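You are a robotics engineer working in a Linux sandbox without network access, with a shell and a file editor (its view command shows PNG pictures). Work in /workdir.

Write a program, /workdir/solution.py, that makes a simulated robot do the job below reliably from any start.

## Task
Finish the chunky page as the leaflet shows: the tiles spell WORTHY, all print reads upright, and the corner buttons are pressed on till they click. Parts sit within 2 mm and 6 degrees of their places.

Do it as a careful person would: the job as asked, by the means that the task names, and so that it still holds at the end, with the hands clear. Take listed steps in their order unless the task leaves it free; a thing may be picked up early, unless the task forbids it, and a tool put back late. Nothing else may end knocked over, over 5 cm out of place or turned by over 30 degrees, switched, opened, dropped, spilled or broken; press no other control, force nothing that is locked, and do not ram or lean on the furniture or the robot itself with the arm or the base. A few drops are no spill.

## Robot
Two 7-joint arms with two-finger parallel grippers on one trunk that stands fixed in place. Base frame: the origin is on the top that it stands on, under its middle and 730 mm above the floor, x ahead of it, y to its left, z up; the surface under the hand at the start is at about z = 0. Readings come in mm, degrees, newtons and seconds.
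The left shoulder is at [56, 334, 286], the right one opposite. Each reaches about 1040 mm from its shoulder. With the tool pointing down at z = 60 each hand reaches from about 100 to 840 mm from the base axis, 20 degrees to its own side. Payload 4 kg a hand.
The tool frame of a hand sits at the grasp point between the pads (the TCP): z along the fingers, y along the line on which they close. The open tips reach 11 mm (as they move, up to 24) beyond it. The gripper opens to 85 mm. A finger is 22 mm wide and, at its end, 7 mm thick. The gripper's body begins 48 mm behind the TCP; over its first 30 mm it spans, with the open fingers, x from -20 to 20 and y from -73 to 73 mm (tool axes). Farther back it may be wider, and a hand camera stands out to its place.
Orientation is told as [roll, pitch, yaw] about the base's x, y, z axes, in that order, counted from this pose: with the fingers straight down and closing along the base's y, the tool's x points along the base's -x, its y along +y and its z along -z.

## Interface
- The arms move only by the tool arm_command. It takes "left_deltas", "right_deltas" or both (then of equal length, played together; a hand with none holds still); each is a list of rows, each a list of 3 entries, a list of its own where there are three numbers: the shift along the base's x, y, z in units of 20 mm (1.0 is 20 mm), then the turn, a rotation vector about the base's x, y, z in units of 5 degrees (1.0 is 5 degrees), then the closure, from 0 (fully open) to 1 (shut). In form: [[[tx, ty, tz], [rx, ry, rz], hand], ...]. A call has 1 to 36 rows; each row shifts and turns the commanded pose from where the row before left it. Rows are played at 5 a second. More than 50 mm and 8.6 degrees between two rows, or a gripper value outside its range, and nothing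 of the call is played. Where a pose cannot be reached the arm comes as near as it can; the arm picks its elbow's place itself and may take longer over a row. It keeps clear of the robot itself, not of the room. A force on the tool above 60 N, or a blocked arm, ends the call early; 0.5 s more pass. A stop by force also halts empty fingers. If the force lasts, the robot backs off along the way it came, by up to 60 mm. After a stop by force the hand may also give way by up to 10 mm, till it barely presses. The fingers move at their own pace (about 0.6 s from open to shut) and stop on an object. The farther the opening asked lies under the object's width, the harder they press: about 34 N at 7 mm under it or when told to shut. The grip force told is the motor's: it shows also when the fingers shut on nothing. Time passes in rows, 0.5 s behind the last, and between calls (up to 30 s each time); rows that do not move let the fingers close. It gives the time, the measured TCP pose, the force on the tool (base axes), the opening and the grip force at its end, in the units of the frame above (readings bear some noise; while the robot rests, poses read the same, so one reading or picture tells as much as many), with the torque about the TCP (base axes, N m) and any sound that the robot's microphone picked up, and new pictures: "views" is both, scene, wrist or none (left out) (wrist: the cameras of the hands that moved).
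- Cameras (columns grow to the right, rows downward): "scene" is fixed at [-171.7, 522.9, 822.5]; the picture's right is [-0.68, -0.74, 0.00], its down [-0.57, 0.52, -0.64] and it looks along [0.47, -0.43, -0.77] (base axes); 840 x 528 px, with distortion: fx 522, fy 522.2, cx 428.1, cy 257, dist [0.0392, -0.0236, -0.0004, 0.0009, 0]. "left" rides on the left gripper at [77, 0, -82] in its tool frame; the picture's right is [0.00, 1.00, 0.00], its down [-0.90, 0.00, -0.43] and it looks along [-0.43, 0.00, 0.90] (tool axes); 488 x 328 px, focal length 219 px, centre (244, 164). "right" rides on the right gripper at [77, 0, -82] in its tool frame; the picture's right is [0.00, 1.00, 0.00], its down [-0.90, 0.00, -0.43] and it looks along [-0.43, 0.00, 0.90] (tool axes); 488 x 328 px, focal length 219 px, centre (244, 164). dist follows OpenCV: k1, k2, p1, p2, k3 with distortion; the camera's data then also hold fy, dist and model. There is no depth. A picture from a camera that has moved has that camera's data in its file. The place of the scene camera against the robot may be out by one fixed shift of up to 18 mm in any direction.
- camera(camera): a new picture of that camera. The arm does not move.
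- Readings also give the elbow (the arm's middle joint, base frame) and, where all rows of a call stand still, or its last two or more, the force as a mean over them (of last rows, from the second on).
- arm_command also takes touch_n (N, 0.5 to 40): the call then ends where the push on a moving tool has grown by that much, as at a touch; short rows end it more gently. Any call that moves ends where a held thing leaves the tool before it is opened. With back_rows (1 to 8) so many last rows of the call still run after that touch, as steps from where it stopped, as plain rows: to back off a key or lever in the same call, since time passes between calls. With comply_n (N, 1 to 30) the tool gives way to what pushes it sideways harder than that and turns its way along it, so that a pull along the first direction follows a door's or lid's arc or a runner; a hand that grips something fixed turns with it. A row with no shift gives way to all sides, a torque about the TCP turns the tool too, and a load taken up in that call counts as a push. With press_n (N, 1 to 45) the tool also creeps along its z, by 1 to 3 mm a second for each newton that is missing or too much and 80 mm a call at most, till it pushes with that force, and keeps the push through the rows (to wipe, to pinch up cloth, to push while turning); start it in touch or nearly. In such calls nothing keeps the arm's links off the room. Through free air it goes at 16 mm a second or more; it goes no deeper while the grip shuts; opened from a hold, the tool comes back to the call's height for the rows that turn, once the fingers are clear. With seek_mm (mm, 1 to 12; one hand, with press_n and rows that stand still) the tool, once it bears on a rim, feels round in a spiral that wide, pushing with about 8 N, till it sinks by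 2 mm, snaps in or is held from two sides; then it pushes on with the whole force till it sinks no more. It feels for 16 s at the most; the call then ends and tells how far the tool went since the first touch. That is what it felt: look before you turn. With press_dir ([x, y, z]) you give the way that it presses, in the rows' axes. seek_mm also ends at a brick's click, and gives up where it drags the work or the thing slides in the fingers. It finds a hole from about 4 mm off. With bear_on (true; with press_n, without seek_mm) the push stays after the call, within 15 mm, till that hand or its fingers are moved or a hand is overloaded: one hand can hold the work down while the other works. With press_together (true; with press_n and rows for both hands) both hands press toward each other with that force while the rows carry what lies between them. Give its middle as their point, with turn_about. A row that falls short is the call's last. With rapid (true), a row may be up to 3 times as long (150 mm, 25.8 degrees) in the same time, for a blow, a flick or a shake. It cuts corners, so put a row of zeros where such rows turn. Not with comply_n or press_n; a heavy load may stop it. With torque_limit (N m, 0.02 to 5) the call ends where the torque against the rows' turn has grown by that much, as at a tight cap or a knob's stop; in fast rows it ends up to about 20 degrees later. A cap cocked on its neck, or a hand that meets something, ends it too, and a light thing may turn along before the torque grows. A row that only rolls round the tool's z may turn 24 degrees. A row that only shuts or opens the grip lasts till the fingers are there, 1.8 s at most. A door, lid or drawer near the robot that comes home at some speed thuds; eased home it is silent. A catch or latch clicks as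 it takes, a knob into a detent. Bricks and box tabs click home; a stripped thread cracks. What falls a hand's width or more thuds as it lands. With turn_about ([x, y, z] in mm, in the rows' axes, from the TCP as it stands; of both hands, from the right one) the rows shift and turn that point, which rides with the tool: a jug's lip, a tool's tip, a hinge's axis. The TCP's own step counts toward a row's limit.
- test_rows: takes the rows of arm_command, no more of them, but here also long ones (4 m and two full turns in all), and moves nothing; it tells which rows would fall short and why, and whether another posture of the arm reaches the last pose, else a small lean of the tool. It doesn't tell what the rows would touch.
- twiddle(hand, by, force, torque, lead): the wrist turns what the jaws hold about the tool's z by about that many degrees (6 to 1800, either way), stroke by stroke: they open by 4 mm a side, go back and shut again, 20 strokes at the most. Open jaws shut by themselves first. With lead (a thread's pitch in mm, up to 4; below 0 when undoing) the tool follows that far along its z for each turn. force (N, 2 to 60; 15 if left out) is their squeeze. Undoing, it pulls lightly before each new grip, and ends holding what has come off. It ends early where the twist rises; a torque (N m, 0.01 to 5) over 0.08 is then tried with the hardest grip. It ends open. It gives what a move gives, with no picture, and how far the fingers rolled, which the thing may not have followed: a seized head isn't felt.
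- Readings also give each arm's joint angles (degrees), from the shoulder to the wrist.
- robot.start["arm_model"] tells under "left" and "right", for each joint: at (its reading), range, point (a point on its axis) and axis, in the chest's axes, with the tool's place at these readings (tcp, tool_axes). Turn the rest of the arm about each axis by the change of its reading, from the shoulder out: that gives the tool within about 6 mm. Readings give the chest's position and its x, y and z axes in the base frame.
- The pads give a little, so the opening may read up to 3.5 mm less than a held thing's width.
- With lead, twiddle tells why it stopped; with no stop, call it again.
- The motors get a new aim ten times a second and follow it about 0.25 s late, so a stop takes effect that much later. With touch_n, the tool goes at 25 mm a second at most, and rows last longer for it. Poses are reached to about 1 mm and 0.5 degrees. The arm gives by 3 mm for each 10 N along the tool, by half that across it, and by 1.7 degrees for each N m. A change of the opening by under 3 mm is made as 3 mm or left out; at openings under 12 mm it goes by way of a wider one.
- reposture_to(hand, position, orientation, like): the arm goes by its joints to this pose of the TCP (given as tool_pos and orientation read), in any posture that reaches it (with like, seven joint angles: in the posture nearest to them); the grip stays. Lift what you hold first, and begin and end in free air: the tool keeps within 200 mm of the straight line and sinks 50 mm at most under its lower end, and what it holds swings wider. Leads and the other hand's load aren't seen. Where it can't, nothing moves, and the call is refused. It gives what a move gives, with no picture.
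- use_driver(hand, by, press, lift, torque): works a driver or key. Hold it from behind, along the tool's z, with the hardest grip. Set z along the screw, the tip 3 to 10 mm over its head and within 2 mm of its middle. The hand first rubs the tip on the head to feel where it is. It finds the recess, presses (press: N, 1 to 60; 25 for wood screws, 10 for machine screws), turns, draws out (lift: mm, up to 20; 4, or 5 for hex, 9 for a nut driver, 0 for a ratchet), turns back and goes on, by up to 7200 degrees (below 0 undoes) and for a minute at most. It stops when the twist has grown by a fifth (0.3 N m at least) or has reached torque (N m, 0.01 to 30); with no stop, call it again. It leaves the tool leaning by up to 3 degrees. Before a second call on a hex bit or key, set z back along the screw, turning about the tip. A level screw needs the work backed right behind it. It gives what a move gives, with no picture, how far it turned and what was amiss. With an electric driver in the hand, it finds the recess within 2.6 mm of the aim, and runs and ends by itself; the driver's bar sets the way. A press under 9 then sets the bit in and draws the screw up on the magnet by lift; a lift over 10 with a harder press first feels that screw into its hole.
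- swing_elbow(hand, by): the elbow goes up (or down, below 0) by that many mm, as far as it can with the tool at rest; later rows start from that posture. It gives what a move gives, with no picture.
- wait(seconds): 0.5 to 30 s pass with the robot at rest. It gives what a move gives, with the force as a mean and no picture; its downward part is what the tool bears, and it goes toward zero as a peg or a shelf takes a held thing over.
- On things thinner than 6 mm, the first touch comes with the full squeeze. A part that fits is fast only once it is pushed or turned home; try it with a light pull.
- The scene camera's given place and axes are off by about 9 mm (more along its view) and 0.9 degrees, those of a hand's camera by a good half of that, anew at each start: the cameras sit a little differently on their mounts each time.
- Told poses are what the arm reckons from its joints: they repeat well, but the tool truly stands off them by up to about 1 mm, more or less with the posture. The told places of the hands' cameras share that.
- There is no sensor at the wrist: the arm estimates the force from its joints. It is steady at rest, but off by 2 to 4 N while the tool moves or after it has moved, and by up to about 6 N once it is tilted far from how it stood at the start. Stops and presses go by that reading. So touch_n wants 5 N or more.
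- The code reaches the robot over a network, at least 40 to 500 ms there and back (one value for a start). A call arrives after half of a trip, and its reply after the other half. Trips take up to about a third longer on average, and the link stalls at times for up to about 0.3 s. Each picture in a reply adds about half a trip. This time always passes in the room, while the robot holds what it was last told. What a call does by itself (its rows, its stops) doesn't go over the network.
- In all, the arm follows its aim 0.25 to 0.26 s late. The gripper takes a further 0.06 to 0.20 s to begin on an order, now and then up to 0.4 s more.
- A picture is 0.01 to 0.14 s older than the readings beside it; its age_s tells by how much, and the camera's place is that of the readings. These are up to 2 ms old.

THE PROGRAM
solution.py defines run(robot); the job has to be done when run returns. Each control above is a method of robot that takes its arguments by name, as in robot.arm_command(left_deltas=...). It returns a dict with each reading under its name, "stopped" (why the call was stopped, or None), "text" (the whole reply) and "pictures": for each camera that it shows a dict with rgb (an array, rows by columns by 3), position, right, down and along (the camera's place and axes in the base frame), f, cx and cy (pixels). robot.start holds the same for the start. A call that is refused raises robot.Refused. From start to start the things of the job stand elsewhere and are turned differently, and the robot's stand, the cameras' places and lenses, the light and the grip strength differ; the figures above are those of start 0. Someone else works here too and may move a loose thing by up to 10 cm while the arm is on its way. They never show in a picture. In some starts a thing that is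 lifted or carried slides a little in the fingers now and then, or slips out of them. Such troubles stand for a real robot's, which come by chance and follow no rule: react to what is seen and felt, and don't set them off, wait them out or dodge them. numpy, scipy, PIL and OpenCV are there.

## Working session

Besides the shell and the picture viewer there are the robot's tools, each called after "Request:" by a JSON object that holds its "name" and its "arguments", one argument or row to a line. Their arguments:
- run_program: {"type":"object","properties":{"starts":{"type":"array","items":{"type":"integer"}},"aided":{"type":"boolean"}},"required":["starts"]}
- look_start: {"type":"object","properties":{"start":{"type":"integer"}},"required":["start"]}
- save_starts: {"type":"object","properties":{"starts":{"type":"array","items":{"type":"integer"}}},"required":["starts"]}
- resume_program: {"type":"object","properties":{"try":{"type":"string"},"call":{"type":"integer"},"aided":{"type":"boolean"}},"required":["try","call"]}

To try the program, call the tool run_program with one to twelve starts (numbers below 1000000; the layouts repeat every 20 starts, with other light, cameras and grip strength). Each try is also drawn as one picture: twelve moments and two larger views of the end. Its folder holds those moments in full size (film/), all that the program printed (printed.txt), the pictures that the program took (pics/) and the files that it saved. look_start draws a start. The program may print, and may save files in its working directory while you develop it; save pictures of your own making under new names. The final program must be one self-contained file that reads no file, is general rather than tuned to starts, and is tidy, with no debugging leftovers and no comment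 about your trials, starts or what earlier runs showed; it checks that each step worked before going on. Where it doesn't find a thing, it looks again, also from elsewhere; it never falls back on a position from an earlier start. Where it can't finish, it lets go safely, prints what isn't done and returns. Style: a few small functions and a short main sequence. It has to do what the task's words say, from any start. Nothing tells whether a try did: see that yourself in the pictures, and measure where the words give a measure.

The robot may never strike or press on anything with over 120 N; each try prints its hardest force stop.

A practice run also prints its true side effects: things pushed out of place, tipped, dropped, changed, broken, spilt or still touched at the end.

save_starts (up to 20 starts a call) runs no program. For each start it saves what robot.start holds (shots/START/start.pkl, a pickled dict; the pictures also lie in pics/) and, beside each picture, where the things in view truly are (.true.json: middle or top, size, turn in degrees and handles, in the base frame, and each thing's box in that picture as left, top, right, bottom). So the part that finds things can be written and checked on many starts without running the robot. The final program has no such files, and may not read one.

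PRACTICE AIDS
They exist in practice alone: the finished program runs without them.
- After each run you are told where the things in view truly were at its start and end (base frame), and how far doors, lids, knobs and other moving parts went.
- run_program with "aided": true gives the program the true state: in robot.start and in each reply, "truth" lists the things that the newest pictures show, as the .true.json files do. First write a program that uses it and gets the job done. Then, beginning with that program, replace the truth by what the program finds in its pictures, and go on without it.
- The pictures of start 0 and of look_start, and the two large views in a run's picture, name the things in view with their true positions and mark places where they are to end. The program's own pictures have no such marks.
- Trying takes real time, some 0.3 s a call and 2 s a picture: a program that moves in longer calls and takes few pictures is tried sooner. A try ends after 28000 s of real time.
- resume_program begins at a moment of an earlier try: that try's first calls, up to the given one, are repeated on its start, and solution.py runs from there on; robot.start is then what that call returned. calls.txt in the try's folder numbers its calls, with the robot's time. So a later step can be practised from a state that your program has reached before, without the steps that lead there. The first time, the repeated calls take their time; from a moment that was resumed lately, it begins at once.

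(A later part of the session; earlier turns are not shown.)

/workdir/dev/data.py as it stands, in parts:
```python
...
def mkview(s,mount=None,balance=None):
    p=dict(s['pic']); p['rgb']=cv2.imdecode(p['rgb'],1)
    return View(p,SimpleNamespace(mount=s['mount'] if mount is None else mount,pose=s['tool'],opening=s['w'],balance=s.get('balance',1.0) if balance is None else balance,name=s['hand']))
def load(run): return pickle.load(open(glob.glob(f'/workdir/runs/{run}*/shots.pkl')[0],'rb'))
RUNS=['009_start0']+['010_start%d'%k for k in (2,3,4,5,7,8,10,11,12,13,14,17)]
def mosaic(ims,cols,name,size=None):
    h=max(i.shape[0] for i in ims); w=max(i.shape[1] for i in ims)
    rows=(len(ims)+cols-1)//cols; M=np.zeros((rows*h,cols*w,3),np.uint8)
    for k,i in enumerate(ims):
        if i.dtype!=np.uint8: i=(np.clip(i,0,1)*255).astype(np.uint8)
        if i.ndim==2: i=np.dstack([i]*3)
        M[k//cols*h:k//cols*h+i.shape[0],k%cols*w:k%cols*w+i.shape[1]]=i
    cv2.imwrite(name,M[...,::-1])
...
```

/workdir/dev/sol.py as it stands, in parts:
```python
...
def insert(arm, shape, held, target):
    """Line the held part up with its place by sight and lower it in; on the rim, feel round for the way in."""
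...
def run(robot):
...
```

Request:
{"name": "run_program", "arguments": {
  "starts": [19,26,49,1],
  "aided": true
}}

```text
start 19: the program ran to its end; ended at 1583 s after 833 calls; force stops 0; side effects: none; picture: runs/021_start19/film.png
truly, at the start (base frame, mm): pink letter tile middle [291.0, 184.0, 15.0], turned -13.0 degrees; orange letter tile middle [486.0, 76.0, 15.0], turned -160.0 degrees; yellow letter tile middle [333.0, 398.0, 15.0], turned -85.0 degrees; green letter tile middle [209.0, 318.0, 15.0], turned -103.0 degrees; blue letter tile middle [462.0, 328.0, 15.0], turned 178.0 degrees; verse plaque middle [358.0, 321.0, 15.0], turned -90.0 degrees; large chunky butterfly middle [382.0, -115.0, 16.0], turned 47.0 degrees; small chunky butterfly middle [403.0, -226.0, 16.0], turned -108.0 degrees; gold chunky butterfly middle [450.0, -364.0, 16.0], turned 147.0 degrees; corner button middle [481.0, 11.0, 13.0], turned 178.0 degrees; corner button middle [390.0, -338.0, 13.0], turned 163.0 degrees; corner button middle [273.0, -245.0, 13.0], turned -17.0 degrees; corner button middle [242.0, -325.0, 13.0], turned 81.0 degrees; page leaflet middle [631.0, 75.0, 133.0], turned -89.0 degrees; chunky page middle [335.0, 30.0, 14.0], turned -90.0 degrees; blue project board middle [355.0, 30.0, 8.0], turned -90.0 degrees
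truly, at the end (base frame, mm): pink letter tile middle [291.0, 184.0, 15.0], turned -13.0 degrees; orange letter tile middle [486.0, 76.0, 15.0], turned -160.0 degrees; yellow letter tile middle [333.0, 398.0, 15.0], turned -85.0 degrees; green letter tile middle [209.0, 318.0, 15.0], turned -103.0 degrees; blue letter tile middle [462.0, 328.0, 15.0], turned 178.0 degrees; verse plaque middle [357.0, 144.0, 15.0], turned 85.0 degrees; large chunky butterfly middle [349.0, 69.0, 18.0], turned -71.0 degrees; small chunky butterfly middle [290.0, 65.0, 18.0], turned -110.0 degrees; gold chunky butterfly middle [259.0, 18.0, 18.0], turned -81.0 degrees; corner button middle [481.0, 11.0, 13.0], turned 178.0 degrees; corner button middle [390.0, -338.0, 13.0], turned 163.0 degrees; corner button middle [273.0, -245.0, 13.0], turned -17.0 degrees; corner button middle [242.0, -325.0, 13.0], turned 81.0 degrees; blue ribbon reel middle [345.0, -465.0, 9.0], turned -90.0 degrees; red ribbon reel middle [250.0, -470.0, 9.0], turned -90.0 degrees; white ribbon reel middle [302.0, -532.0, 9.0], turned -90.0 degrees

start 26: the program ran to its end; ended at 1209 s after 711 calls; force stops 0; side effects: none; picture: runs/021_start26/film.png
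truly, at the start (base frame, mm): pink letter tile middle [286.0, 401.0, 15.0], turned -95.0 degrees; orange letter tile middle [480.0, 255.0, 15.0], turned 25.0 degrees; yellow letter tile middle [396.0, 572.0, 15.0], turned 144.0 degrees; green letter tile middle [196.0, 376.0, 15.0], turned 38.0 degrees; teal letter tile middle [104.0, 506.0, 7.0], turned 56.0 degrees; blue letter tile middle [389.0, 522.0, 15.0], turned 178.0 degrees; verse plaque middle [500.0, 489.0, 15.0], turned -150.0 degrees; large chunky butterfly middle [471.0, -28.0, 16.0], turned -50.0 degrees; small chunky butterfly middle [502.0, -152.0, 16.0], turned 40.0 degrees; gold chunky butterfly middle [479.0, -217.0, 16.0], turned -179.0 degrees; corner button middle [466.0, 77.0, 13.0], turned -101.0 degrees; corner button middle [332.0, -167.0, 13.0], turned 179.0 degrees; corner button middle [262.0, -195.0, 13.0], turned -46.0 degrees; corner button middle [262.0, 64.0, 13.0], turned 43.0 degrees; chunky page middle [335.0, 180.0, 14.0], turned -90.0 degrees; blue project board middle [355.0, 180.0, 8.0], turned -90.0 degrees
truly, at the end (base frame, mm): pink letter tile middle [286.0, 401.0, 15.0], turned -95.0 degrees; orange letter tile middle [480.0, 255.0, 15.0], turned 25.0 degrees; yellow letter tile middle [396.0, 572.0, 15.0], turned 144.0 degrees; green letter tile middle [196.0, 376.0, 15.0], turned 38.0 degrees; teal letter tile middle [104.0, 506.0, 7.0], turned 56.0 degrees; blue letter tile middle [389.0, 522.0, 15.0], turned 178.0 degrees; verse plaque middle [406.0, 393.0, 15.0], turned -154.0 degrees; large chunky butterfly middle [347.0, 219.0, 18.0], turned -70.0 degrees; small chunky butterfly middle [289.0, 216.0, 18.0], turned -110.0 degrees; gold chunky butterfly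 middle [258.0, 168.0, 18.0], turned -79.0 degrees; corner button middle [466.0, 77.0, 13.0], turned -101.0 degrees; corner button middle [332.0, -167.0, 13.0], turned 179.0 degrees; corner button middle [262.0, -195.0, 13.0], turned -46.0 degrees; corner button middle [262.0, 64.0, 13.0], turned 43.0 degrees; blue ribbon reel middle [345.0, -315.0, 9.0], turned -90.0 degrees; shut green tin middle [357.0, 675.0, 11.0], turned -85.0 degrees

start 49: the program ran to its end; ended at 1179 s after 687 calls; force stops 0; side effects: none; picture: runs/021_start49/film.png
truly, at the start (base frame, mm): pink letter tile middle [285.0, 419.0, 15.0], turned 69.0 degrees; orange letter tile middle [472.0, 125.0, 15.0], turned -96.0 degrees; yellow letter tile middle [410.0, 382.0, 15.0], turned 128.0 degrees; green letter tile middle [304.0, 518.0, 15.0], turned -167.0 degrees; teal letter tile middle [245.0, 546.0, 7.0], turned -35.0 degrees; blue letter tile middle [417.0, 484.0, 15.0], turned -81.0 degrees; verse plaque middle [507.0, 406.0, 15.0], turned 54.0 degrees; large chunky butterfly middle [487.0, -20.0, 16.0], turned 161.0 degrees; small chunky butterfly middle [498.0, -252.0, 16.0], turned 152.0 degrees; gold chunky butterfly middle [311.0, -245.0, 16.0], turned -136.0 degrees; corner button middle [378.0, -1.0, 13.0], turned 59.0 degrees; corner button middle [383.0, -197.0, 13.0], turned 38.0 degrees; corner button middle [213.0, -227.0, 13.0], turned 171.0 degrees; corner button middle [244.0, -14.0, 13.0], turned -46.0 degrees; chunky page middle [335.0, 130.0, 14.0], turned -90.0 degrees; blue project board middle [355.0, 130.0, 8.0], turned -90.0 degrees
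truly, at the end (base frame, mm): pink letter tile middle [285.0, 419.0, 15.0], turned 69.0 degrees; orange letter tile middle [472.0, 125.0, 15.0], turned -96.0 degrees; yellow letter tile middle [410.0, 382.0, 15.0], turned 128.0 degrees; green letter tile middle [304.0, 518.0, 15.0], turned -167.0 degrees; teal letter tile middle [245.0, 546.0, 7.0], turned -35.0 degrees; blue letter tile middle [417.0, 484.0, 15.0], turned -81.0 degrees; verse plaque middle [292.0, 297.0, 15.0], turned -33.0 degrees; large chunky butterfly middle [348.0, 168.0, 18.0], turned -70.0 degrees; small chunky butterfly middle [290.0, 166.0, 18.0], turned -110.0 degrees; gold chunky butterfly middle [259.0, 118.0, 18.0], turned -80.0 degrees; corner button middle [378.0, -1.0, 13.0], turned 59.0 degrees; corner button middle [383.0, -197.0, 13.0], turned 38.0 degrees; corner button middle [213.0, -227.0, 13.0], turned 171.0 degrees; corner button middle [244.0, -14.0, 13.0], turned -46.0 degrees; shut green tin middle [357.0, 625.0, 11.0], turned -85.0 degrees; blue ribbon reel middle [345.0, -365.0, 9.0], turned -90.0 degrees

start 1: the program ran to its end; ended at 1162 s after 652 calls; force stops 8, the hardest at 124 N; side effects: none; picture: runs/021_start1/film.png
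truly, at the start (base frame, mm): pink letter tile middle [241.0, 475.0, 15.0], turned -118.0 degrees; orange letter tile middle [449.0, 222.0, 15.0], turned 135.0 degrees; yellow letter tile middle [385.0, 392.0, 15.0], turned 104.0 degrees; green letter tile middle [281.0, 275.0, 15.0], turned 152.0 degrees; teal letter tile middle [225.0, 302.0, 15.0], turned -117.0 degrees; blue letter tile middle [381.0, 351.0, 15.0], turned 110.0 degrees; verse plaque middle [440.0, 407.0, 15.0], turned -4.0 degrees; large chunky butterfly middle [457.0, -71.0, 16.0], turned 95.0 degrees; small chunky butterfly middle [379.0, -192.0, 16.0], turned 88.0 degrees; gold chunky butterfly middle [476.0, -175.0, 16.0], turned 136.0 degrees; corner button middle [355.0, -95.0, 13.0], turned -56.0 degrees; corner button middle [332.0, -246.0, 13.0], turned 97.0 degrees; corner button middle [240.0, -228.0, 13.0], turned -38.0 degrees; corner button middle [181.0, -129.0, 5.0], turned -56.0 degrees; chunky page middle [335.0, 80.0, 14.0], turned -90.0 degrees; blue project board middle [355.0, 80.0, 8.0], turned -90.0 degrees
truly, at the end (base frame, mm):
```

```bash
cd /workdir; cut -c1-230 runs/021_start1/log.txt | grep -v "no go" | head -120
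```

```text
  88 survey right 4 ()
  88 calib right 7 [335, 80, 14, -90, 0] [2.21 1.64 3.36 -0.12 -0.45 -0.07]
 161 survey left 4 ()
 161 calib left 7 [335, 80, 14, -90, 0] [3.77 -0.80 16.38 0.37 0.46 -0.04]
 171  inspect large butterfly [457 -71] right shot 14 ([458, -71, 8, 95, 0], '', [2.09], [])
 171  plan board right cost 26.68 w 38.54 50.54 lean 30 ([289, -70, 35, 16, 90], 60)
 191   feel free [-0.26 0.28 -0.54 -0.04] F [0.60 2.70 0.30]
 192  grip 36.34 38.00 6.30
 210 drop from 60.33 123.00
 222 TOPPLED {'name': 'large chunky butterfly', 'centre': [270.0, -35.0, 16.0], 'size': [53.0, 38.0, 15.0], 'yaw': 128.0, 'tilt': 180, 'foot_top_z': [8.0, 23.0]}
 230  inspect large butterfly [289 -70] right shot 18 ([268, -34, 8, -52, 0], 'OVERTURNED', [2.33], [])
 230  plan board right cost 26.51 w 18.50 30.50 lean 30 ([289, -95, 35, 16, 90], 60)
 244   feel free [-0.94 0.76 0.06 0.50] F [-1.00 2.30 -2.70]
 246  grip 16.30 18.00 7.50
 260   feel touch [-0.08 0.39 3.48 -0.21] F [0.50 2.70 -1.00]
 269  inspect large butterfly [286 -86] right shot 20 ([278, -63, 8, -68, 0], '', [2.06], [])
 269  plan page right cost 1.67 w 38.54 50.54 lean 0 
 279   feel free [-0.43 -0.97 -0.32 -0.14] F [0.40 1.90 -1.70]
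 280  grip 36.34 38.00 6.20
 285   hand shot 22 [0.52 0.33 0.17 -0.06 -0.35 0.43] page [-0.10 0.52 0.40 -0.03]
 289   feel touch [0.56 0.19 4.62 0.07] F [-0.50 1.70 -2.00]
 293  in place True large butterfly shot 23 [0.52 -0.13 0.24] 2.16
 293 == large butterfly True real 288 cpu 20
 304  inspect small butterfly [379 -192] right shot 24 ([380, -192, 8, 88, 0], '', [2.14], [])
 304  plan board right cost 26.60 w 28.55 40.55 lean 30 ([414, -70, 28, -110, 90], 60)
 312    ! swing_elbow call 156  ['right hand out of reach, approached as far as the arm can: row 1']
 312    swing [254.0, -381.1, 655.9]
 314    ! swing_elbow call 158  ['right hand out of reach, approached as far as the arm can: row 1']
 314    swing [263.0, -384.0, 651.1]
 318    ELBOW ROOM 35.47 arm_command
 320    ELBOW ROOM 27.58 arm_command
 320   feel free [-0.64 0.23 0.35 0.19] F [-1.80 2.80 -2.20]
 321    ! swing_elbow call 164  ['right hand out of reach, approached as far as the arm can: row 1']
 321    swing [316.1, -406.2, 610.9]
 322  grip 26.35 28.00 7.10
 341    ! swing_elbow call 170  ['right hand out of reach, approached as far as the arm can: row 1']
 341    swing [281.0, -316.1, 643.8]
 344    ! swing_elbow call 172  ['right hand out of reach, approached as far as the arm can: row 1']
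 344    swing [342.0, -342.1, 598.1]
 346 drop from 68.27 123.00
 347    ! swing_elbow call 175  ['right hand out of reach, approached as far as the arm can: row 1']
 347    swing [396.1, -397.8, 529.4]
 349    ! swing_elbow call 177  ['right hand out of reach, approached as far as the arm can: row 1']
 349    swing [407.0, -412.8, 509.1]
 351    ! swing_elbow call 179  ['right hand out of reach, approached as far as the arm can: row 1']
 351    swing [413.9, -426.1, 493.1]
 352    ELBOW ROOM 21.69 arm_command
 353    ! swing_elbow call 181  ['right hand out of reach, approached as far as the arm can: row 1']
 353    swing [423.8, -439.9, 466.9]
 354    ELBOW ROOM 7.70 arm_command
 355    ! swing_elbow call 183  ['right hand out of reach, approached as far as the arm can: row 1']
 355    swing [429.0, -453.9, 446.0]
 356    ELBOW ROOM -4.50 arm_command
 357    ! swing_elbow call 185  ['right hand out of reach, approached as far as the arm can: row 1']
 357    swing [434.0, -467.1, 421.9]
 358    ! arm_command call 186  ['the right upper arm leant on something, up to 6 N']
 358    ELBOW ROOM -14.50 arm_command
 359    ! swing_elbow call 187  ['right hand out of reach, approached as far as the arm can: row 1', 'the right upper arm leant on something, up to 8 N']
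 359    swing [436.0, -475.9, 407.9]
 360    ! arm_command call 188 stopped in row 1 (right hand): the arm was blocked (upper arm on something outside) ['the right upper arm leant on something, up to 57 N']
 361    ! swing_elbow call 189  ['right hand out of reach, approached as far as the arm can: row 1', 'the right upper arm leant on something, up to 27 N']
 361    swing [438.1, -476.0, 400.1]
 362    ! arm_command call 190  ['the right upper arm leant on something, up to 26 N']
 363    ! swing_elbow call 191  ['right hand out of reach, approached as far as the arm can: row 1', 'the right upper arm leant on something, up to 25 N']
 363    swing [438.1, -476.0, 400.1]
 364    ! arm_command call 192  ['the right upper arm leant on something, up to 27 N']
 365    ! swing_elbow call 193  ['right hand out of reach, approached as far as the arm can: row 1', 'the right upper arm leant on something, up to 25 N']
 365    swing [438.1, -476.0, 400.1]
 366    ! arm_command call 194  ['the right upper arm leant on something, up to 28 N']
 368    ! swing_elbow call 195  ['right hand out of reach, approached as far as the arm can: row 1']
 368    swing [442.1, -423.1, 436.0]
 375 TOPPLED {'name': 'small chunky butterfly', 'centre': [386.0, -96.0, 16.0], 'size': [40.0, 28.0, 15.0], 'yaw': 3.0, 'tilt': 180, 'foot_top_z': [8.0, 23.0]}
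 397  inspect small butterfly [414 -70] right shot 28 ([386, -96, 8, -177, 0], 'OVERTURNED', [2.28], ['button'])
 397  plan board right cost 27.50 w 13.70 25.70 lean 30 ([414, -70, 28, -80, 90], 60)
 407   feel free [-0.31 1.07 0.48 -0.04] F [-1.70 3.20 -2.80]
 409  grip 11.50 13.60 8.70
 432   feel touch [-0.99 -0.11 4.23 -0.08] F [1.20 3.80 -0.60]
 467  inspect small butterfly [413 -60] right shot 32 ([407, -46, 11, -60, 42], '', [2.28, 1.3, 0.58], [])
 467  plan board right cost 15.34 w 28.55 40.55 lean 28 ([340, 230, 8, -110, 0], 15)
 479   feel free [0.20 0.37 -0.32 -0.18] F [-1.00 2.50 -2.50]
 481  grip 26.35 28.00 11.10
 496   feel touch [-0.32 -0.01 5.31 0.01] F [0.00 2.20 1.00]
 518  inspect small butterfly [341 229] left shot 34 ([339, 229, 8, -111, 0], '', [2.32], [])
 518  plan page left cost 1.17 w 28.55 40.55 lean 0 
 527   feel free [0.78 -0.08 0.43 0.13] F [1.00 1.50 3.00]
 529  grip 26.35 28.00 8.70
 533   hand shot 36 [0.27 0.10 -0.42 0.02 -0.73 -0.14] page [0.25 -0.33 0.01 0.07]
 538   feel touch [0.38 0.42 4.51 0.00] F [-0.40 0.40 4.30]
 542  in place True small butterfly shot 37 [0.71 0.72 0.05] 2.24
 542 == small butterfly True real 569 cpu 44
 556  inspect gold butterfly [476 -174] right shot 38 ([477, -173, 8, 136, 0], '', [2.28], [])
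 556  plan board right cost 26.65 w 32.83 44.83 lean 30 ([290, -120, 31, -80, 90], 60)
 576   feel free [-0.29 0.38 -0.51 0.27] F [-0.10 3.40 -1.90]
 578  grip 30.63 32.40 8.50
 598 drop from 62.74 123.00
 610 TOPPLED {'name': 'gold chunky butterfly', 'centre': [274.0, -82.0, 16.0], 'size': [46.0, 33.0, 15.0], 'yaw': 118.0, 'tilt': 180, 'foot_top_z': [8.0, 23.0]}
 616  inspect gold butterfly [290 -120] right shot 42 ([274, -81, 8, -62, 0], 'OVERTURNED', [2.3], [])
 616  plan board right cost 26.50 w 15.60 27.60 lean 30 ([290, -170, 31, -80, 90], 60)
 631   feel free [0.70 -0.21 0.99 -0.21] F [1.30 1.40 -3.00]
 632  grip 13.40 15.60 6.80
 646   feel touch [-0.65 0.20 3.12 -0.10] F [0.50 3.30 -0.80]
 656  inspect gold butterfly [288 -159] right shot 44 ([283, -143, 8, -66, 0], '', [2.26], [])
 656  plan page right cost 2.22 w 32.83 44.83 lean 0 
 664   feel free [-0.00 0.08 0.56 -0.00] F [-0.30 2.50 -1.20]
 666  grip 30.63 32.40 7.40
 671   hand shot 46 [0.53 0.16 -0.31 -0.08 -0.64 0.61] page [-0.08 0.63 -0.14 -0.09]
 674   feel touch [0.12 0.41 8.73 0.08] F [-0.40 1.30 -0.20]
 677    ! arm_command call 358 stopped in row 10 (right hand): it sank and bears again, or is held from two sides ['the right tool went since the first touch: [0.4, -0.7, -6.6]']
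 677   press 10 {'seek_mm': 2} [0.50 -0.90 -6.60] F [-1.90 3.80 -0.70]
 682  in place True gold butterfly shot 47 [0.42 -0.84 0.20] 2.33
 682 == gold butterfly True real 740 cpu 59
 702  inspect plaque [440 407] left shot 48 ([440, 407, 8, -4, 0], '', [2.21], ['tile R'])
 702  plan board left cost 27.00 w 54.00 66.00 lean 30 ([415, 281, 44, -34, 90], 60)
 711   feel free [-0.08 -0.40 -0.08 0.16] F [0.50 0.00 1.90]
 713  grip 47.00 54.00 33.00
 724 drop from 52.89 123.00
 738 TOPPLED {'name': 'verse plaque', 'centre': [410.0, 274.0, 87.0], 'size': [54.0, 72.0, 13.0], 'yaw': -34.0, 'tilt': 123, 'foot_top_z': [54.0, 121.0]}
 741  inspect plaque [415 281] left shot 51 None
 751  inspect plaque [446 224] left shot 52 None
 764  inspect plaque [59 0.00] right shot 53 None
```

```bash
cd /workdir; for s in 19 26 49; do echo "### $s"; cut -c1-200 runs/021_start$s/log.txt | grep "TOPPLED\|fail\|BLOCKED\|==\|plan\|OVERT" | sed "s/'size.*'yaw'/yaw/" | head -50; done
```

```text
### 19
 170  plan board right cost 26.70 w 38.54 50.54 lean 30 ([290, -120, 35, 56, 90], 60)
 219 TOPPLED {'name': 'large chunky butterfly', 'centre': [268.0, -84.0, 16.0], yaw: 126.0, 'tilt': 180, 'foot_top_z': [8.0, 23.0]}
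 226  inspect large butterfly [290 -120] right shot 18 ([268, -84, 8, -54, 0], 'OVERTURNED', [2.29], [])
 226  plan board right cost 26.50 w 18.50 30.50 lean 30 ([291, -145, 35, 56, 90], 60)
 267  plan page right cost 1.93 w 38.54 50.54 lean 0 
 293 == large butterfly True real 292 cpu 20
 305  plan board right cost 26.62 w 28.55 40.55 lean 30 ([365, 180, 28, -110, 90], 60)
 350 TOPPLED {'name': 'small chunky butterfly', 'centre': [346.0, 148.0, 16.0], yaw: 44.0, 'tilt': 180, 'foot_top_z': [8.0, 23.0]}
 372  inspect small butterfly [365 180] left shot 28 ([345, 148, 8, -136, 0], 'OVERTURNED', [2.4], ['tile W'])
 372  plan board left cost 26.50 w 13.70 25.70 lean 30 ([365, 180, 28, -110, 90], 60)
 469  plan page left cost 2.37 w 28.55 40.55 lean 0 
 493   BLOCKED the part has swung too far in the fingers in ['advance', 'put_in', 'insert'] shot 37
 528  plan page left cost 1.44 w 28.55 40.55 lean 0 
 534   BLOCKED the part is no longer where it was seen in ['finish', 'advance', 'pick'] shot 41
 569  plan page left cost 3.21 w 28.55 40.55 lean 0 
 593   BLOCKED the part has swung too far in the fingers in ['advance', 'put_in', 'insert'] shot 46
 671  plan board left cost 11.41 w 28.55 40.55 lean 7 ([364, 230, 8, -110, 0], 30)
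 689   BLOCKED the pose is out of reach in ['advance', 'pick', 'move'] shot 51
 721  plan board left cost 16.11 w 41.12 53.12 lean 18 ([364, 230, 8, -110, 0], 15)
 736   BLOCKED stopped in row 3 (left hand): the held thing left the tool; the commanded pose is now the measured one in ['advance', 'pick', 'move'] shot 56
 777  plan board right cost 24.70 w 28.55 40.55 lean 15 ([365, 180, 8, -110, 0], 30)
 825  plan page left cost 1.21 w 28.55 40.55 lean 0 
 851 == small butterfly True real 869 cpu 82
 883  plan board right cost 26.65 w 32.83 44.83 lean 30 ([315, -195, 31, -80, 90], 60)
 931 TOPPLED {'name': 'gold chunky butterfly', 'centre': [300.0, -155.0, 16.0], yaw: 119.0, 'tilt': 180, 'foot_top_z': [8.0, 23.0]}
 937  inspect gold butterfly [315 -195] right shot 71 ([300, -155, 8, -60, 0], 'OVERTURNED', [2.2], [])
 937  plan board right cost 26.50 w 15.60 27.60 lean 30 ([366, -220, 31, -80, 90], 60)
1003  plan board right cost 13.52 w 32.83 44.83 lean 12 ([315, -120, 8, -80, 0], 30)
1043  plan page right cost 1.72 w 32.83 44.83 lean 0 
1069 == gold butterfly True real 1109 cpu 101
1092  plan board left cost 24.00 w 72.00 84.00 lean 30 ([365, 180, 35, -94, 90], 60)
1126 TOPPLED {'name': 'verse plaque', 'centre': [357.0, 144.0, 15.0], yaw: 85.0, 'tilt': 180, 'foot_top_z': [8.0, 21.0]}
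1568 == plaque False real 1572 cpu 142
### 26
 171  plan board right cost 26.70 w 38.54 50.54 lean 30 ([365, 31, 35, -129, 90], 60)
 247 TOPPLED {'name': 'large chunky butterfly', 'centre': [373.0, -14.0, 16.0], yaw: 92.0, 'tilt': 180, 'foot_top_z': [8.0, 23.0]}
 253  inspect large butterfly [365 31] right shot 18 ([373, -14, 8, -88, 0], 'OVERTURNED', [2.34], [])
 253  plan board right cost 26.50 w 18.50 30.50 lean 30 ([340, 31, 35, -129, 90], 60)
 298  plan page right cost 1.73 w 38.54 50.54 lean 0 
 324 == large butterfly True real 332 cpu 18
 358  plan board right cost 27.59 w 28.55 40.55 lean 30 ([366, 30, 28, -80, 90], 60)
 371   BLOCKED stopped in row 1 (right hand): the arm was blocked (upper arm on something outside); the commanded pose is now the measured one in ['pick', 'travel', 'move'] shot 26
 371 fail small Blocked('stopped in row 1 (right hand): the arm was blocked (upper arm on something outside); the commanded pose is now the measured one')
 420  plan page left cost 31.92 w 28.55 40.55 lean 0 
 467 == small butterfly True real 485 cpu 37
 492  plan board right cost 27.64 w 32.83 44.83 lean 30 ([365, 30, 31, -50, 90], 60)
 544 TOPPLED {'name': 'gold chunky butterfly', 'centre': [330.0, 51.0, 16.0], yaw: -179.0, 'tilt': 180, 'foot_top_z': [8.0, 23.0]}
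 550  inspect gold butterfly [365 30] right shot 37 ([330, 52, 8, 1, 0], 'OVERTURNED', [2.22], [])
 550  plan board right cost 26.50 w 15.60 27.60 lean 30 ([340, 330, 31, -80, 90], 60)
 653  plan board left cost 11.93 w 32.83 44.83 lean 18 ([390, 330, 8, -80, 0], 15)
 691  plan page left cost 1.81 w 32.83 44.83 lean 0 
 713 == gold butterfly True real 765 cpu 58
 741  plan board left cost 27.99 w 54.00 66.00 lean 30 ([389, 430, 44, -154, 90], 60)
 776 TOPPLED {'name': 'verse plaque', 'centre': [406.0, 393.0, 15.0], yaw: -154.0, 'tilt': 180, 'foot_top_z': [8.0, 21.0]}
1205 == plaque False real 1249 cpu 108
### 49
 161  plan board right cost 26.68 w 38.54 50.54 lean 30 ([316, -20, 35, 171, 90], 60)
 217 TOPPLED {'name': 'large chunky butterfly', 'centre': [292.0, 15.0, 16.0], yaw: 130.0, 'tilt': 180, 'foot_top_z': [8.0, 23.0]}
 223  inspect large butterfly [316 -20] right shot 18 ([292, 15, 8, -50, 0], 'OVERTURNED', [2.28], ['button'])
 223  plan board right cost 26.50 w 18.50 30.50 lean 30 ([316, -45, 35, 171, 90], 60)
 258  plan page right cost 1.65 w 38.54 50.54 lean 0 
 280 == large butterfly True real 275 cpu 20
 295  plan board right cost 27.60 w 28.55 40.55 lean 30 ([390, -71, 28, -80, 90], 60)
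 352 TOPPLED {'name': 'small chunky butterfly', 'centre': [379.0, -36.0, 16.0], yaw: 134.0, 'tilt': 180, 'foot_top_z': [8.0, 23.0]}
 357  inspect small butterfly [390 -71] right shot 29 ([379, -36, 8, -46, 0], 'OVERTURNED', [2.18], ['button'])
 357  plan board right cost 26.50 w 13.70 25.70 lean 30 ([341, 279, 28, -110, 90], 60)
 442  plan board left cost 14.67 w 28.55 40.55 lean 15 ([391, 279, 8, -110, 0], 30)
 471  plan page left cost 1.89 w 28.55 40.55 lean 0 
 490 == small butterfly True real 510 cpu 41
 502  plan board right cost 29.64 w 32.83 44.83 lean 30 ([291, -95, 31, -20, 90], 60)
 551 TOPPLED {'name': 'gold chunky butterfly', 'centre': [328.0, -116.0, 16.0], yaw: 138.0, 'tilt': 180, 'foot_top_z': [8.0, 23.0]}
 557  inspect gold butterfly [291 -95] right shot 43 ([328, -118, 8, -42, 0], 'OVERTURNED', [2.25], [])
 557  plan board right cost 26.50 w 15.60 27.60 lean 30 ([290, 280, 31, -80, 90], 60)
 653  plan board right cost 23.36 w 32.83 44.83 lean 12 ([390, 280, 8, -80, 0], 30)
 697  plan page left cost 1.78 w 32.83 44.83 lean 0 
 717 == gold butterfly True real 745 cpu 61
 740  plan board left cost 27.00 w 54.00 66.00 lean 30 ([316, 330, 44, -34, 90], 60)
 775 TOPPLED {'name': 'verse plaque', 'centre': [292.0, 297.0, 15.0], yaw: -33.0, 'tilt': 180, 'foot_top_z': [8.0, 21.0]}
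1174 == plaque False real 1178 cpu 106
```

```bash
cd /workdir; cut -c1-260 runs/021_start1/log.txt | grep -v "no go" | awk '$1>=738' | head -70; echo; cut -c1-230 runs/021_start26/log.txt | awk '$1>=355 && $1<=425'; echo; cut -c1-200 runs/021_start19/log.txt | awk '$1>=372 && $1<=851' | grep -v "no go"
```

```text
 738 TOPPLED {'name': 'verse plaque', 'centre': [410.0, 274.0, 87.0], 'size': [54.0, 72.0, 13.0], 'yaw': -34.0, 'tilt': 123, 'foot_top_z': [54.0, 121.0]}
 741  inspect plaque [415 281] left shot 51 None
 751  inspect plaque [446 224] left shot 52 None
 764  inspect plaque [59 0.00] right shot 53 None
 796  inspect plaque [344 -381] right shot 57 None
 801  inspect plaque [349 -83] right shot 58 None
 828    ! arm_command call 453 stopped in row 3 (right hand): the force on the tool passed its limit at 116 N (the readings are from after the stop); the command []
 828   BLOCKED stopped in row 3 (right hand): the force on the tool passed its limit at 116 N (the readings are from after the stop); the commanded pose is now the m in ['look_at', 'travel', 'move'] shot 59
 829    ! arm_command call 455 stopped in row 2 (right hand): the force on the tool passed its limit at 116 N (the readings are from after the stop); the command []
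 829   BLOCKED stopped in row 2 (right hand): the force on the tool passed its limit at 116 N (the readings are from after the stop); the commanded pose is now the m in ['look_at', 'travel', 'move'] shot 59
 831    ! arm_command call 457 stopped in row 2 (right hand): the force on the tool passed its limit at 110 N (the readings are from after the stop); the command []
 831   BLOCKED stopped in row 2 (right hand): the force on the tool passed its limit at 110 N (the readings are from after the stop); the commanded pose is now the m in ['survey', 'travel', 'move'] shot 59
 835    ! arm_command call 461 stopped in row 2 (right hand): the force on the tool passed its limit at 107 N (the readings are from after the stop); the command []
 835   BLOCKED stopped in row 2 (right hand): the force on the tool passed its limit at 107 N (the readings are from after the stop); the commanded pose is now the m in ['look_at', 'travel', 'move'] shot 59
 843    ! arm_command call 462 stopped in row 2 (right hand): the force on the tool passed its limit at 124 N (the readings are from after the stop); the command []
 843   BLOCKED stopped in row 2 (right hand): the force on the tool passed its limit at 124 N (the readings are from after the stop); the commanded pose is now the m in ['park', 'travel', 'move'] shot 59
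 845    ! arm_command call 464 stopped in row 2 (right hand): the force on the tool passed its limit at 81 N (the readings are from after the stop); the commande []
 845   BLOCKED stopped in row 2 (right hand): the force on the tool passed its limit at 81 N (the readings are from after the stop); the commanded pose is now the me in ['look_at', 'travel', 'move'] shot 59
 846    ! refused arm_command row 1 steps farther than a row can; nothing moved
 846   BLOCKED row 1 steps farther than a row can; nothing moved in ['move', 'play', 'call'] shot 59
 848    ! refused arm_command row 1 steps farther than a row can; nothing moved
 848   BLOCKED row 1 steps farther than a row can; nothing moved in ['move', 'play', 'call'] shot 59
 852    ! arm_command call 478 stopped in row 1 (right hand): the force on the tool passed its limit at 71 N (the readings are from after the stop); the commande []
 852   BLOCKED stopped in row 1 (right hand): the force on the tool passed its limit at 71 N (the readings are from after the stop); the commanded pose is now the me in ['look_at', 'travel', 'move'] shot 59
 854    ! arm_command call 481 stopped in row 1 (right hand): the force on the tool passed its limit at 76 N (the readings are from after the stop); the commande []
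 854   BLOCKED stopped in row 1 (right hand): the force on the tool passed its limit at 76 N (the readings are from after the stop); the commanded pose is now the me in ['look_at', 'travel', 'move'] shot 59
 900 survey right 5 (True,)
 968 survey left 5 (True,)
 984  inspect plaque [355 -88] right shot 70 None
 995  inspect plaque [452 225] left shot 71 None
1003  inspect plaque [283 -409] right shot 72 None
1010  inspect plaque [279 266] left shot 73 None
1042  inspect plaque [335 81] left shot 77 None
1079 survey left 4 (False,)
1115 survey right 4 (False,)
1127  inspect plaque [410 277] left shot 86 None
1134  inspect plaque [355 -88] right shot 87 None
1142  inspect plaque [452 225] left shot 88 None
1149  inspect plaque [283 -409] right shot 89 None
1156  inspect plaque [58 -0.00] right shot 90 None
1156 == plaque False real 1180 cpu 108
1162 calls 652 minroom -14.50 rss 434

 358  inspect small butterfly [502 -153] right shot 26 ([503, -153, 8, 40, 0], '', [2.1, 1.62, 1.93], ['gold butterfly'])
 358  plan board right cost 27.59 w 28.55 40.55 lean 30 ([366, 30, 28, -80, 90], 60)
 364    ! swing_elbow call 230  ['right hand out of reach, approached as far as the arm can: row 1']
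 364    swing [267.0, -298.8, 650.8]
 369    ! swing_elbow call 232  ['right hand out of reach, approached as far as the arm can: row 1']
 369    swing [272.9, -317.2, 649.1]
 371    ! arm_command call 233 stopped in row 1 (right hand): the arm was blocked (upper arm on something outside) ['the right upper arm leant on something, up to 69 N']
 371   BLOCKED stopped in row 1 (right hand): the arm was blocked (upper arm on something outside); the commanded pose is now the measured one in ['pick', 'travel', 'move'] shot 26
 371 fail small Blocked('stopped in row 1 (right hand): the arm was blocked (upper arm on something outside); the commanded pose is now the measured one')
 373    ! swing_elbow call 234  ['right hand out of reach, approached as far as the arm can: row 1']
 373    swing [290.0, -340.9, 638.0]
 374    ! swing_elbow call 236  ['right hand out of reach, approached as far as the arm can: row 1']
 374    swing [290.0, -340.9, 638.0]
 376    ! swing_elbow call 238  ['right hand out of reach, approached as far as the arm can: row 1']
 376    swing [290.0, -340.9, 638.0]
 406  inspect small butterfly [503 -156] right shot 28 ([503, -153, 8, 40, 0], '', [1.88, 2.0], ['gold butterfly'])
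 420  plan page left cost 31.92 w 28.55 40.55 lean 0 

 372  inspect small butterfly [365 180] left shot 28 ([345, 148, 8, -136, 0], 'OVERTURNED', [2.4], ['tile W'])
 372  plan board left cost 26.50 w 13.70 25.70 lean 30 ([365, 180, 28, -110, 90], 60)
 382   feel free [-0.95 -0.46 0.03 -0.02] F [-0.40 0.30 -0.30]
 384  grip 8.40 13.20 13.40
 399   feel touch [-1.23 0.30 3.10 -0.16] F [2.20 -0.30 3.50]
 435  inspect small butterfly [361 171] left shot 32 None
 469  inspect small butterfly [357 168] left shot 35 ([357, 167, 8, -132, 0], '', [0.83, 1.95, 0.63], ['tile W'])
 469  plan page left cost 2.37 w 28.55 40.55 lean 0 
 481   feel free [0.37 -0.58 0.25 -0.03] F [0.00 0.20 1.70]
 484  grip 23.25 27.70 13.50
 493   hand shot 37 [1.16 -0.06 -0.99 -0.04 -23 0.87] page [-0.11 -0.15 -0.16 0.14]
 493   BLOCKED the part has swung too far in the fingers in ['advance', 'put_in', 'insert'] shot 37
 501   feel touch [0.30 -0.60 14.30 -0.10] F [-0.10 -0.20 0.80]
 528  inspect small butterfly [414 230] left shot 40 ([415, 232, 8, -72, 0], '', [2.02, 0.99, 0.91], [])
 528  plan page left cost 1.44 w 28.55 40.55 lean 0 
 534   BLOCKED the part is no longer where it was seen in ['finish', 'advance', 'pick'] shot 41
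 569  inspect small butterfly [415 232] left shot 44 ([414, 232, 8, -72, 0], '', [0.96, 2.1, 0.95], [])
 569  plan page left cost 3.21 w 28.55 40.55 lean 0 
 586   feel free [0.02 -0.09 -0.12 -0.31] F [0.90 0.00 1.60]
 587  grip 26.35 28.80 4.50
 593   hand shot 46 [0.36 -0.55 0.50 0.02 -24 1.02] page [-0.09 0.40 -0.10 0.02]
 593   BLOCKED the part has swung too far in the fingers in ['advance', 'put_in', 'insert'] shot 46
 637   feel touch [8.10 -2.30 13.20 -0.10] F [0.80 -0.40 1.30]
 671  inspect small butterfly [285 248] left shot 50 ([286, 243, 10, -82, 24], '', [2.17, 1.23, 1.03], ['tile W'])
 671  plan board left cost 11.41 w 28.55 40.55 lean 7 ([364, 230, 8, -110, 0], 30)
 689    ! arm_command call 339  ['left hand out of reach, approached as far as the arm can: row 2 (row 2: joint 4 at its end (1 is at the shoulder); short by 13.0 mm and 4.0 degrees)']
 689   BLOCKED the pose is out of reach in ['advance', 'pick', 'move'] shot 51
 721  inspect small butterfly [324 231] left shot 55 ([286, 242, 10, -82, 26], '', [2.15, 1.23, 1.06], ['tile W'])
 721  plan board left cost 16.11 w 41.12 53.12 lean 18 ([364, 230, 8, -110, 0], 15)
 731   feel free [-0.16 -0.83 -0.06 -0.15] F [0.60 -0.10 0.60]
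 735  grip 32.72 35.30 6.80
 736    ! arm_command call 369 stopped in row 3 (left hand): the held thing left the tool []
 736   BLOCKED stopped in row 3 (left hand): the held thing left the tool; the commanded pose is now the measured one in ['advance', 'pick', 'move'] shot 56
 772  inspect small butterfly [330 246] left shot 60 ([288, 240, 11, -105, 43], '', [1.14, 2.31, 2.1], ['tile W'])
 777  plan board right cost 24.70 w 28.55 40.55 lean 15 ([365, 180, 8, -110, 0], 30)
 795   feel free [0.11 -0.10 -0.63 -0.08] F [0.40 -1.30 1.70]
 796  grip 26.35 28.00 5.70
 804   feel touch [1.00 -0.11 3.47 -0.16] F [-1.50 1.40 -0.70]
 825  inspect small butterfly [367 182] left shot 62 ([366, 179, 8, -110, 0], '', [2.23], [])
 825  plan page left cost 1.21 w 28.55 40.55 lean 0 
 835   feel free [0.07 0.26 0.26 -0.19] F [1.60 0.70 0.90]
 837  grip 26.35 28.00 6.10
 841   hand shot 64 [0.60 -0.08 -0.22 -0.00 -0.76 0.56] page [-0.07 0.28 0.16 -0.01]
 846   feel touch [0.27 -0.27 4.10 0.17] F [1.50 -0.20 1.90]
 851  in place True small butterfly shot 65 [0.50 -0.18 0.16] 2.18
 851 == small butterfly True real 869 cpu 82
```

```bash
cd /workdir; cat > /tmp/t45.py <<'EOF'
import sys,time; sys.path.insert(0,'/workdir/dev')
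from data import *
for run,a,b in(('021_start26',356,378),('021_start1',800,856)):
    D=load(run); print(run)
    for t in D['trace']:
        if a<=t[0]<=b and (t[2]!=1 or run.endswith('26') or t[0]>826): print('%.1f'%t[0],t[1][:9],t[2],np.round(t[3]).astype(int),np.round(t[4]).astype(int),np.round(t[5]).astype(int),np.round(t[6]).astype(int))
D=load('021_start1')
mosaic([mkview(D['shots'][k]).rgb for k in (53,58,59,60)],2,'/workdir/dev/a.png')
EOF
OMP_NUM_THREADS=1 python /tmp/t45.py; sed -n 445,456p runs/021_start1/calls.txt | cut -c1-250; ls runs/021_start1/film
```

```text
021_start26
356.3 reposture 0 [ 448 -170   80] [ 0  0 47] [  25   33    4  110   -3   37 -153] [ 269 -239  639]
357.7 arm_comma 4 [ 489 -148   88] [-12  -9  53] [  34   31   10  115    3   21 -158] [ 243 -212  646]
358.5 arm_comma 1 [ 489 -148   88] [-12  -9  53] [  34   31   10  115    3   21 -158] [ 243 -212  646]
362.1 arm_comma 3 [ 452 -168   80] [ 0  0 52] [  24   33    3  109   -3   38 -148] [ 273 -240  637]
363.2 arm_comma 2 [ 465 -169   79] [ -2 -12  48] [  17   30   -2  118   -9   21 -143] [ 264 -274  649]
364.0 arm_comma 1 [ 472 -168   80] [ -2 -18  46] [  10   30   -8  122  -13   12 -139] [ 267 -299  651]
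364.9 swing_elb 0 [ 472 -168   79] [ -2 -18  46] [  10   30   -8  122  -13   12 -139] [ 267 -299  651]
365.8 arm_comma 1 [ 476 -168   78] [ -1 -24  43] [  -1   32  -20  127  -16    1 -136] [ 279 -338  645]
369.3 swing_elb 0 [ 477 -168   78] [ -1 -24  43] [  5  31 -12 127 -78   4 -75] [ 273 -317  649]
371.3 arm_comma 1 [ 473 -154   72] [ -1 -25  43] [ -5  35 -29 128 -72  -6 -80] [ 296 -358  633]
373.0 swing_elb 0 [ 473 -154   71] [ -1 -25  43] [ -1  34 -23 128 -54  -3 -98] [ 290 -341  638]
374.0 arm_comma 1 [ 473 -154   71] [ -1 -25  43] [ -1  34 -23 128 -54  -3 -98] [ 290 -341  638]
374.9 swing_elb 0 [ 473 -154   71] [ -1 -25  43] [ -1  34 -23 128 -54  -3 -98] [ 290 -341  638]
375.7 arm_comma 1 [ 473 -154   71] [ -1 -25  43] [ -1  34 -23 128 -54  -3 -98] [ 290 -341  638]
376.7 swing_elb 0 [ 473 -154   71] [ -1 -25  43] [ -1  34 -23 128 -54  -3 -98] [ 290 -341  638]
377.8 arm_comma 1 [ 479 -153   77] [ -6 -20  47] [  24   30    5  124  -49    8 -106] [ 255 -251  650]
021_start1
801.7 arm_comma 13 [362 172  62] [   0   30 -110] [ 46  42 -14 108  35   2 -18] [ 262 -132  597]
804.9 arm_comma 10 [363 171  36] [   0   30 -110] [ 49  45  -9 109  34  -3 -18] [ 261 -110  583]
807.4 arm_comma 2 [363 171  37] [   0   30 -110] [ 49  45  -9 109  34  -3 -18] [ 260 -111  584]
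808.5 arm_comma 2 [360 163  50] [   0   30 -110] [ 47  43 -10 110  34  -2 -18] [ 257 -123  595]
811.2 arm_comma 4 [360 163  80] [   0    0 -106] [ 49  50 -18  75  16  57   4] [274 -90 557]
816.9 reposture 0 [360 163  80] [  0   0 148] [ 59  49   2  75  -2  56 -89] [226 -61 564]
821.2 arm_comma 17 [ 329 -420  230] [ 0  0 72] [ 12   2  32 121  -1  58 -88] [  77 -333  706]
445 821.7 s camera
446 822.6 s test_rows
447 822.9 s test_rows
448 823.2 s test_rows
449 823.4 s test_rows
450 823.6 s test_rows
451 824.7 s arm_command
452 826.0 s arm_command
453 828.1 s arm_command
454 828.3 s test_rows
455 829.8 s arm_command
456 830.0 s test_rows
00_0s.png
01_62s.png
02_91s.png
03_144s.png
04_220s.png
05_275s.png
06_390s.png
07_482s.png
08_670s.png
09_939s.png
10_1041s.png
11_1162s.png
```

View /workdir/runs/021_start1/film.png

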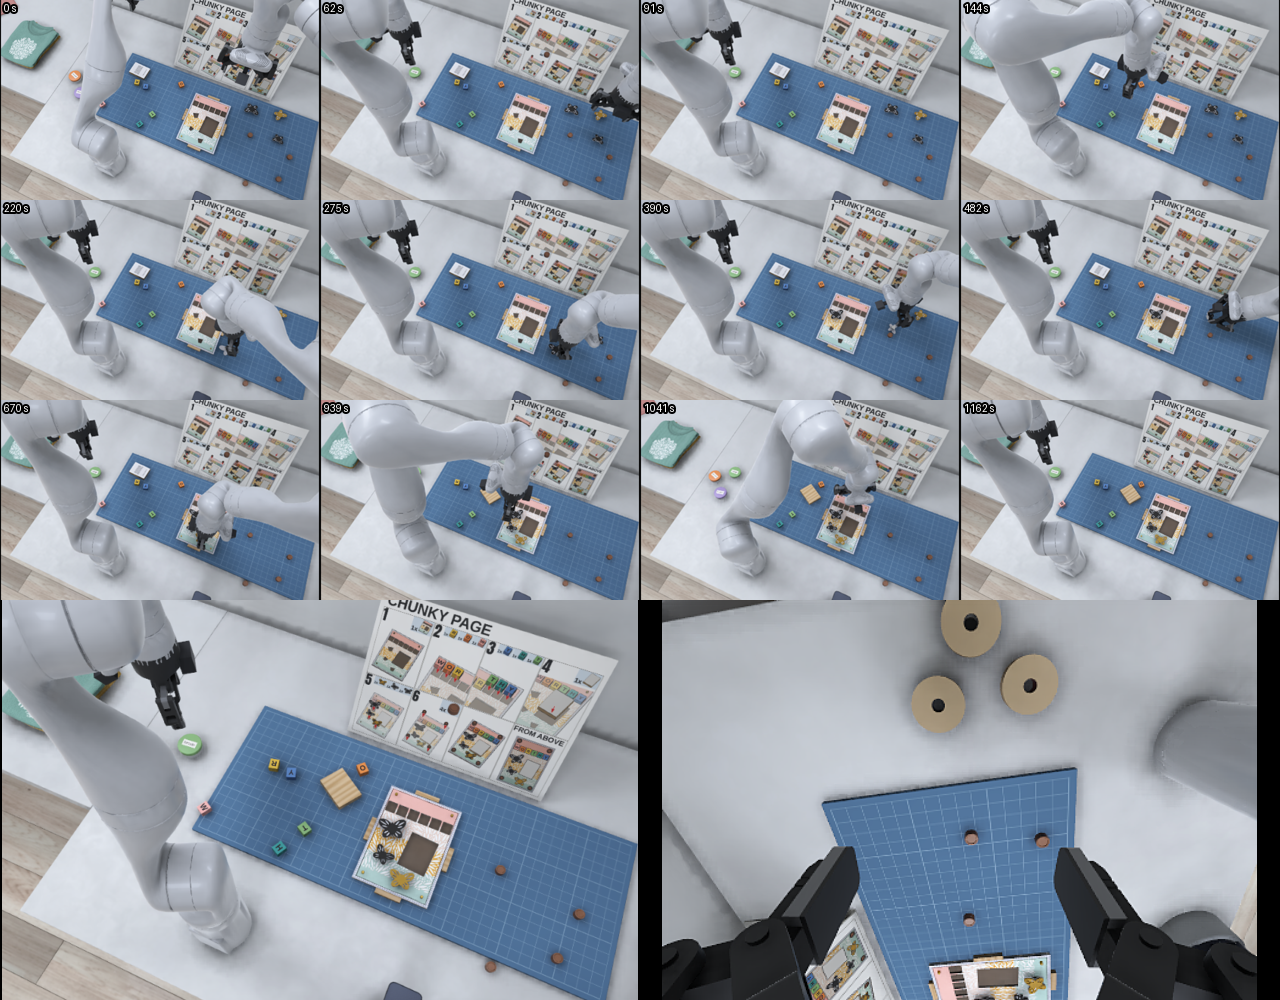

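```bash
cd /workdir; sed -i "s|def load(run): return pickle.load(open(glob.glob(f'/workdir/runs/{run}\*/shots.pkl')\[0\],'rb'))|def load(run): return pickle.load(open(min(glob.glob(f'/workdir/runs/{run}*/shots.pkl'),key=len),'rb'))|" dev/data.py; grep -n "def load" dev/data.py; cat > /tmp/t45.py <<'EOF'
import sys,time; sys.path.insert(0,'/workdir/dev')
from data import *
for run,a,b in(('021_start1',800,866),):
    D=load(run); print(run)
    for t in D['trace']:
        if a<=t[0]<=b: print('%.1f'%t[0],t[1][:9],t[2],np.round(t[3]).astype(int),np.round(t[4]).astype(int),np.round(t[5]).astype(int),np.round(t[6]).astype(int))
for k in (53,58,59,60): s=D['shots'][k]; print(k,s['t'],s['tag'],s['hand'],s['tool'][:3,3])
mosaic([mkview(D['shots'][k]).rgb for k in (53,58,59,60)],2,'/workdir/dev/a.png')
EOF
OMP_NUM_THREADS=1 python /tmp/t45.py
```

```text
13:def load(run): return pickle.load(open(min(glob.glob(f'/workdir/runs/{run}*/shots.pkl'),key=len),'rb'))
021_start1
800.1 arm_comma 8 [355 -84  82] [  0   0 -19] [ 35  30  -6 116   6  34 115] [ 235 -214  651]
801.0 arm_comma 1 [355 -85  82] [  0   0 -19] [ 35  30  -6 116   6  34 115] [ 235 -215  651]
804.6 arm_comma 1 [355 -85  82] [  0   0 -19] [ 35  30  -6 116   6  34 115] [ 235 -215  651]
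814.2 reposture 0 [355 -85  82] [  0   0 163] [ 40  30   1 116  -1  34 -55] [ 223 -201  652]
816.8 arm_comma 9 [ 324 -398  109] [  0   0 109] [  1  16  19 135 -10  30 -46] [ 177 -334  690]
818.1 arm_comma 2 [ 288 -420  112] [  6  -2 104] [ -1  16  22 134  -6  37 -48] [ 181 -338  689]
819.2 arm_comma 2 [ 225 -397  112] [ 17  -6 108] [  4  18  22 137  -1  44 -51] [ 190 -328  686]
820.6 arm_comma 3 [ 161 -372  112] [ 28 -12 111] [  6  23  20 139   0  49 -51] [ 225 -318  673]
821.5 arm_comma 1 [ 161 -372  112] [ 28 -12 111] [  6  23  20 139   0  49 -51] [ 225 -319  673]
824.7 arm_comma 2 [ 225 -397  112] [ 17  -6 108] [  3  18  22 136  -2  45 -51] [ 195 -328  684]
826.0 arm_comma 2 [ 289 -420  112] [  6  -2 104] [ -1  16  22 134  -7  37 -47] [ 182 -339  689]
828.1 arm_comma 3 [ 264 -515   91] [ 20  31 103] [ 34  40  53 140  16  21 -85] [ 289 -183  606]
829.8 arm_comma 2 [ 280 -503   87] [13 29 98] [ 34  36  52 140  13  19 -85] [ 277 -196  621]
831.4 arm_comma 2 [ 291 -500   87] [ 7 30 89] [ 34  36  52 139  10  18 -89] [ 273 -198  624]
832.5 arm_comma 2 [ 290 -500   87] [ 6 27 88] [ 29  33  50 139   9  18 -87] [ 267 -224  637]
833.4 arm_comma 1 [ 289 -500   87] [ 6 27 88] [ 29  33  50 139   9  18 -87] [ 267 -223  636]
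835.0 arm_comma 2 [ 297 -500   88] [ 2 29 80] [ 32  35  52 138   7  19 -94] [ 272 -204  627]
843.8 arm_comma 2 [ 306 -500   88] [-2 27 70] [ 31  34  51 136   3  21 -98] [ 272 -213  630]
845.4 arm_comma 2 [ 316 -496   92] [-7 22 58] [  27   31   50  135   -2   22 -101] [ 261 -237  644]
846.8 arm_comma 2 [ 322 -493   93] [-7 16 49] [  20   28   47  133   -7   24 -101] [ 251 -268  656]
848.9 arm_comma 2 [ 326 -488   94] [-6 11 44] [  14   26   43  132  -12   26 -100] [ 243 -290  663]
851.5 arm_comma 1 [ 330 -484   96] [-6  7 42] [ 10  24  40 132 -15  27 -98] [ 234 -306  668]
852.5 arm_comma 1 [ 331 -482   97] [-5  6 41] [  9  24  40 132 -16  28 -98] [ 232 -309  669]
853.7 arm_comma 1 [ 334 -478   98] [-4  4 37] [  6  23  38 131 -19  30 -97] [ 230 -319  671]
854.9 arm_comma 1 [ 335 -478  100] [-4  4 36] [  7  24  39 130 -18  31 -99] [ 231 -315  670]
856.2 arm_comma 2 [ 338 -472  101] [-1  1 32] [  3  23  37 130 -23  33 -98] [ 228 -329  672]
53 764.8 inspect right [53.1 -2.6 81.8]
58 801.0 inspect right [355.1 -84.6  81.8]
59 821.5 inspect right [ 161.  -372.2  111.6]
60 874.1 survey right [293.7  20.4 200.3]
```

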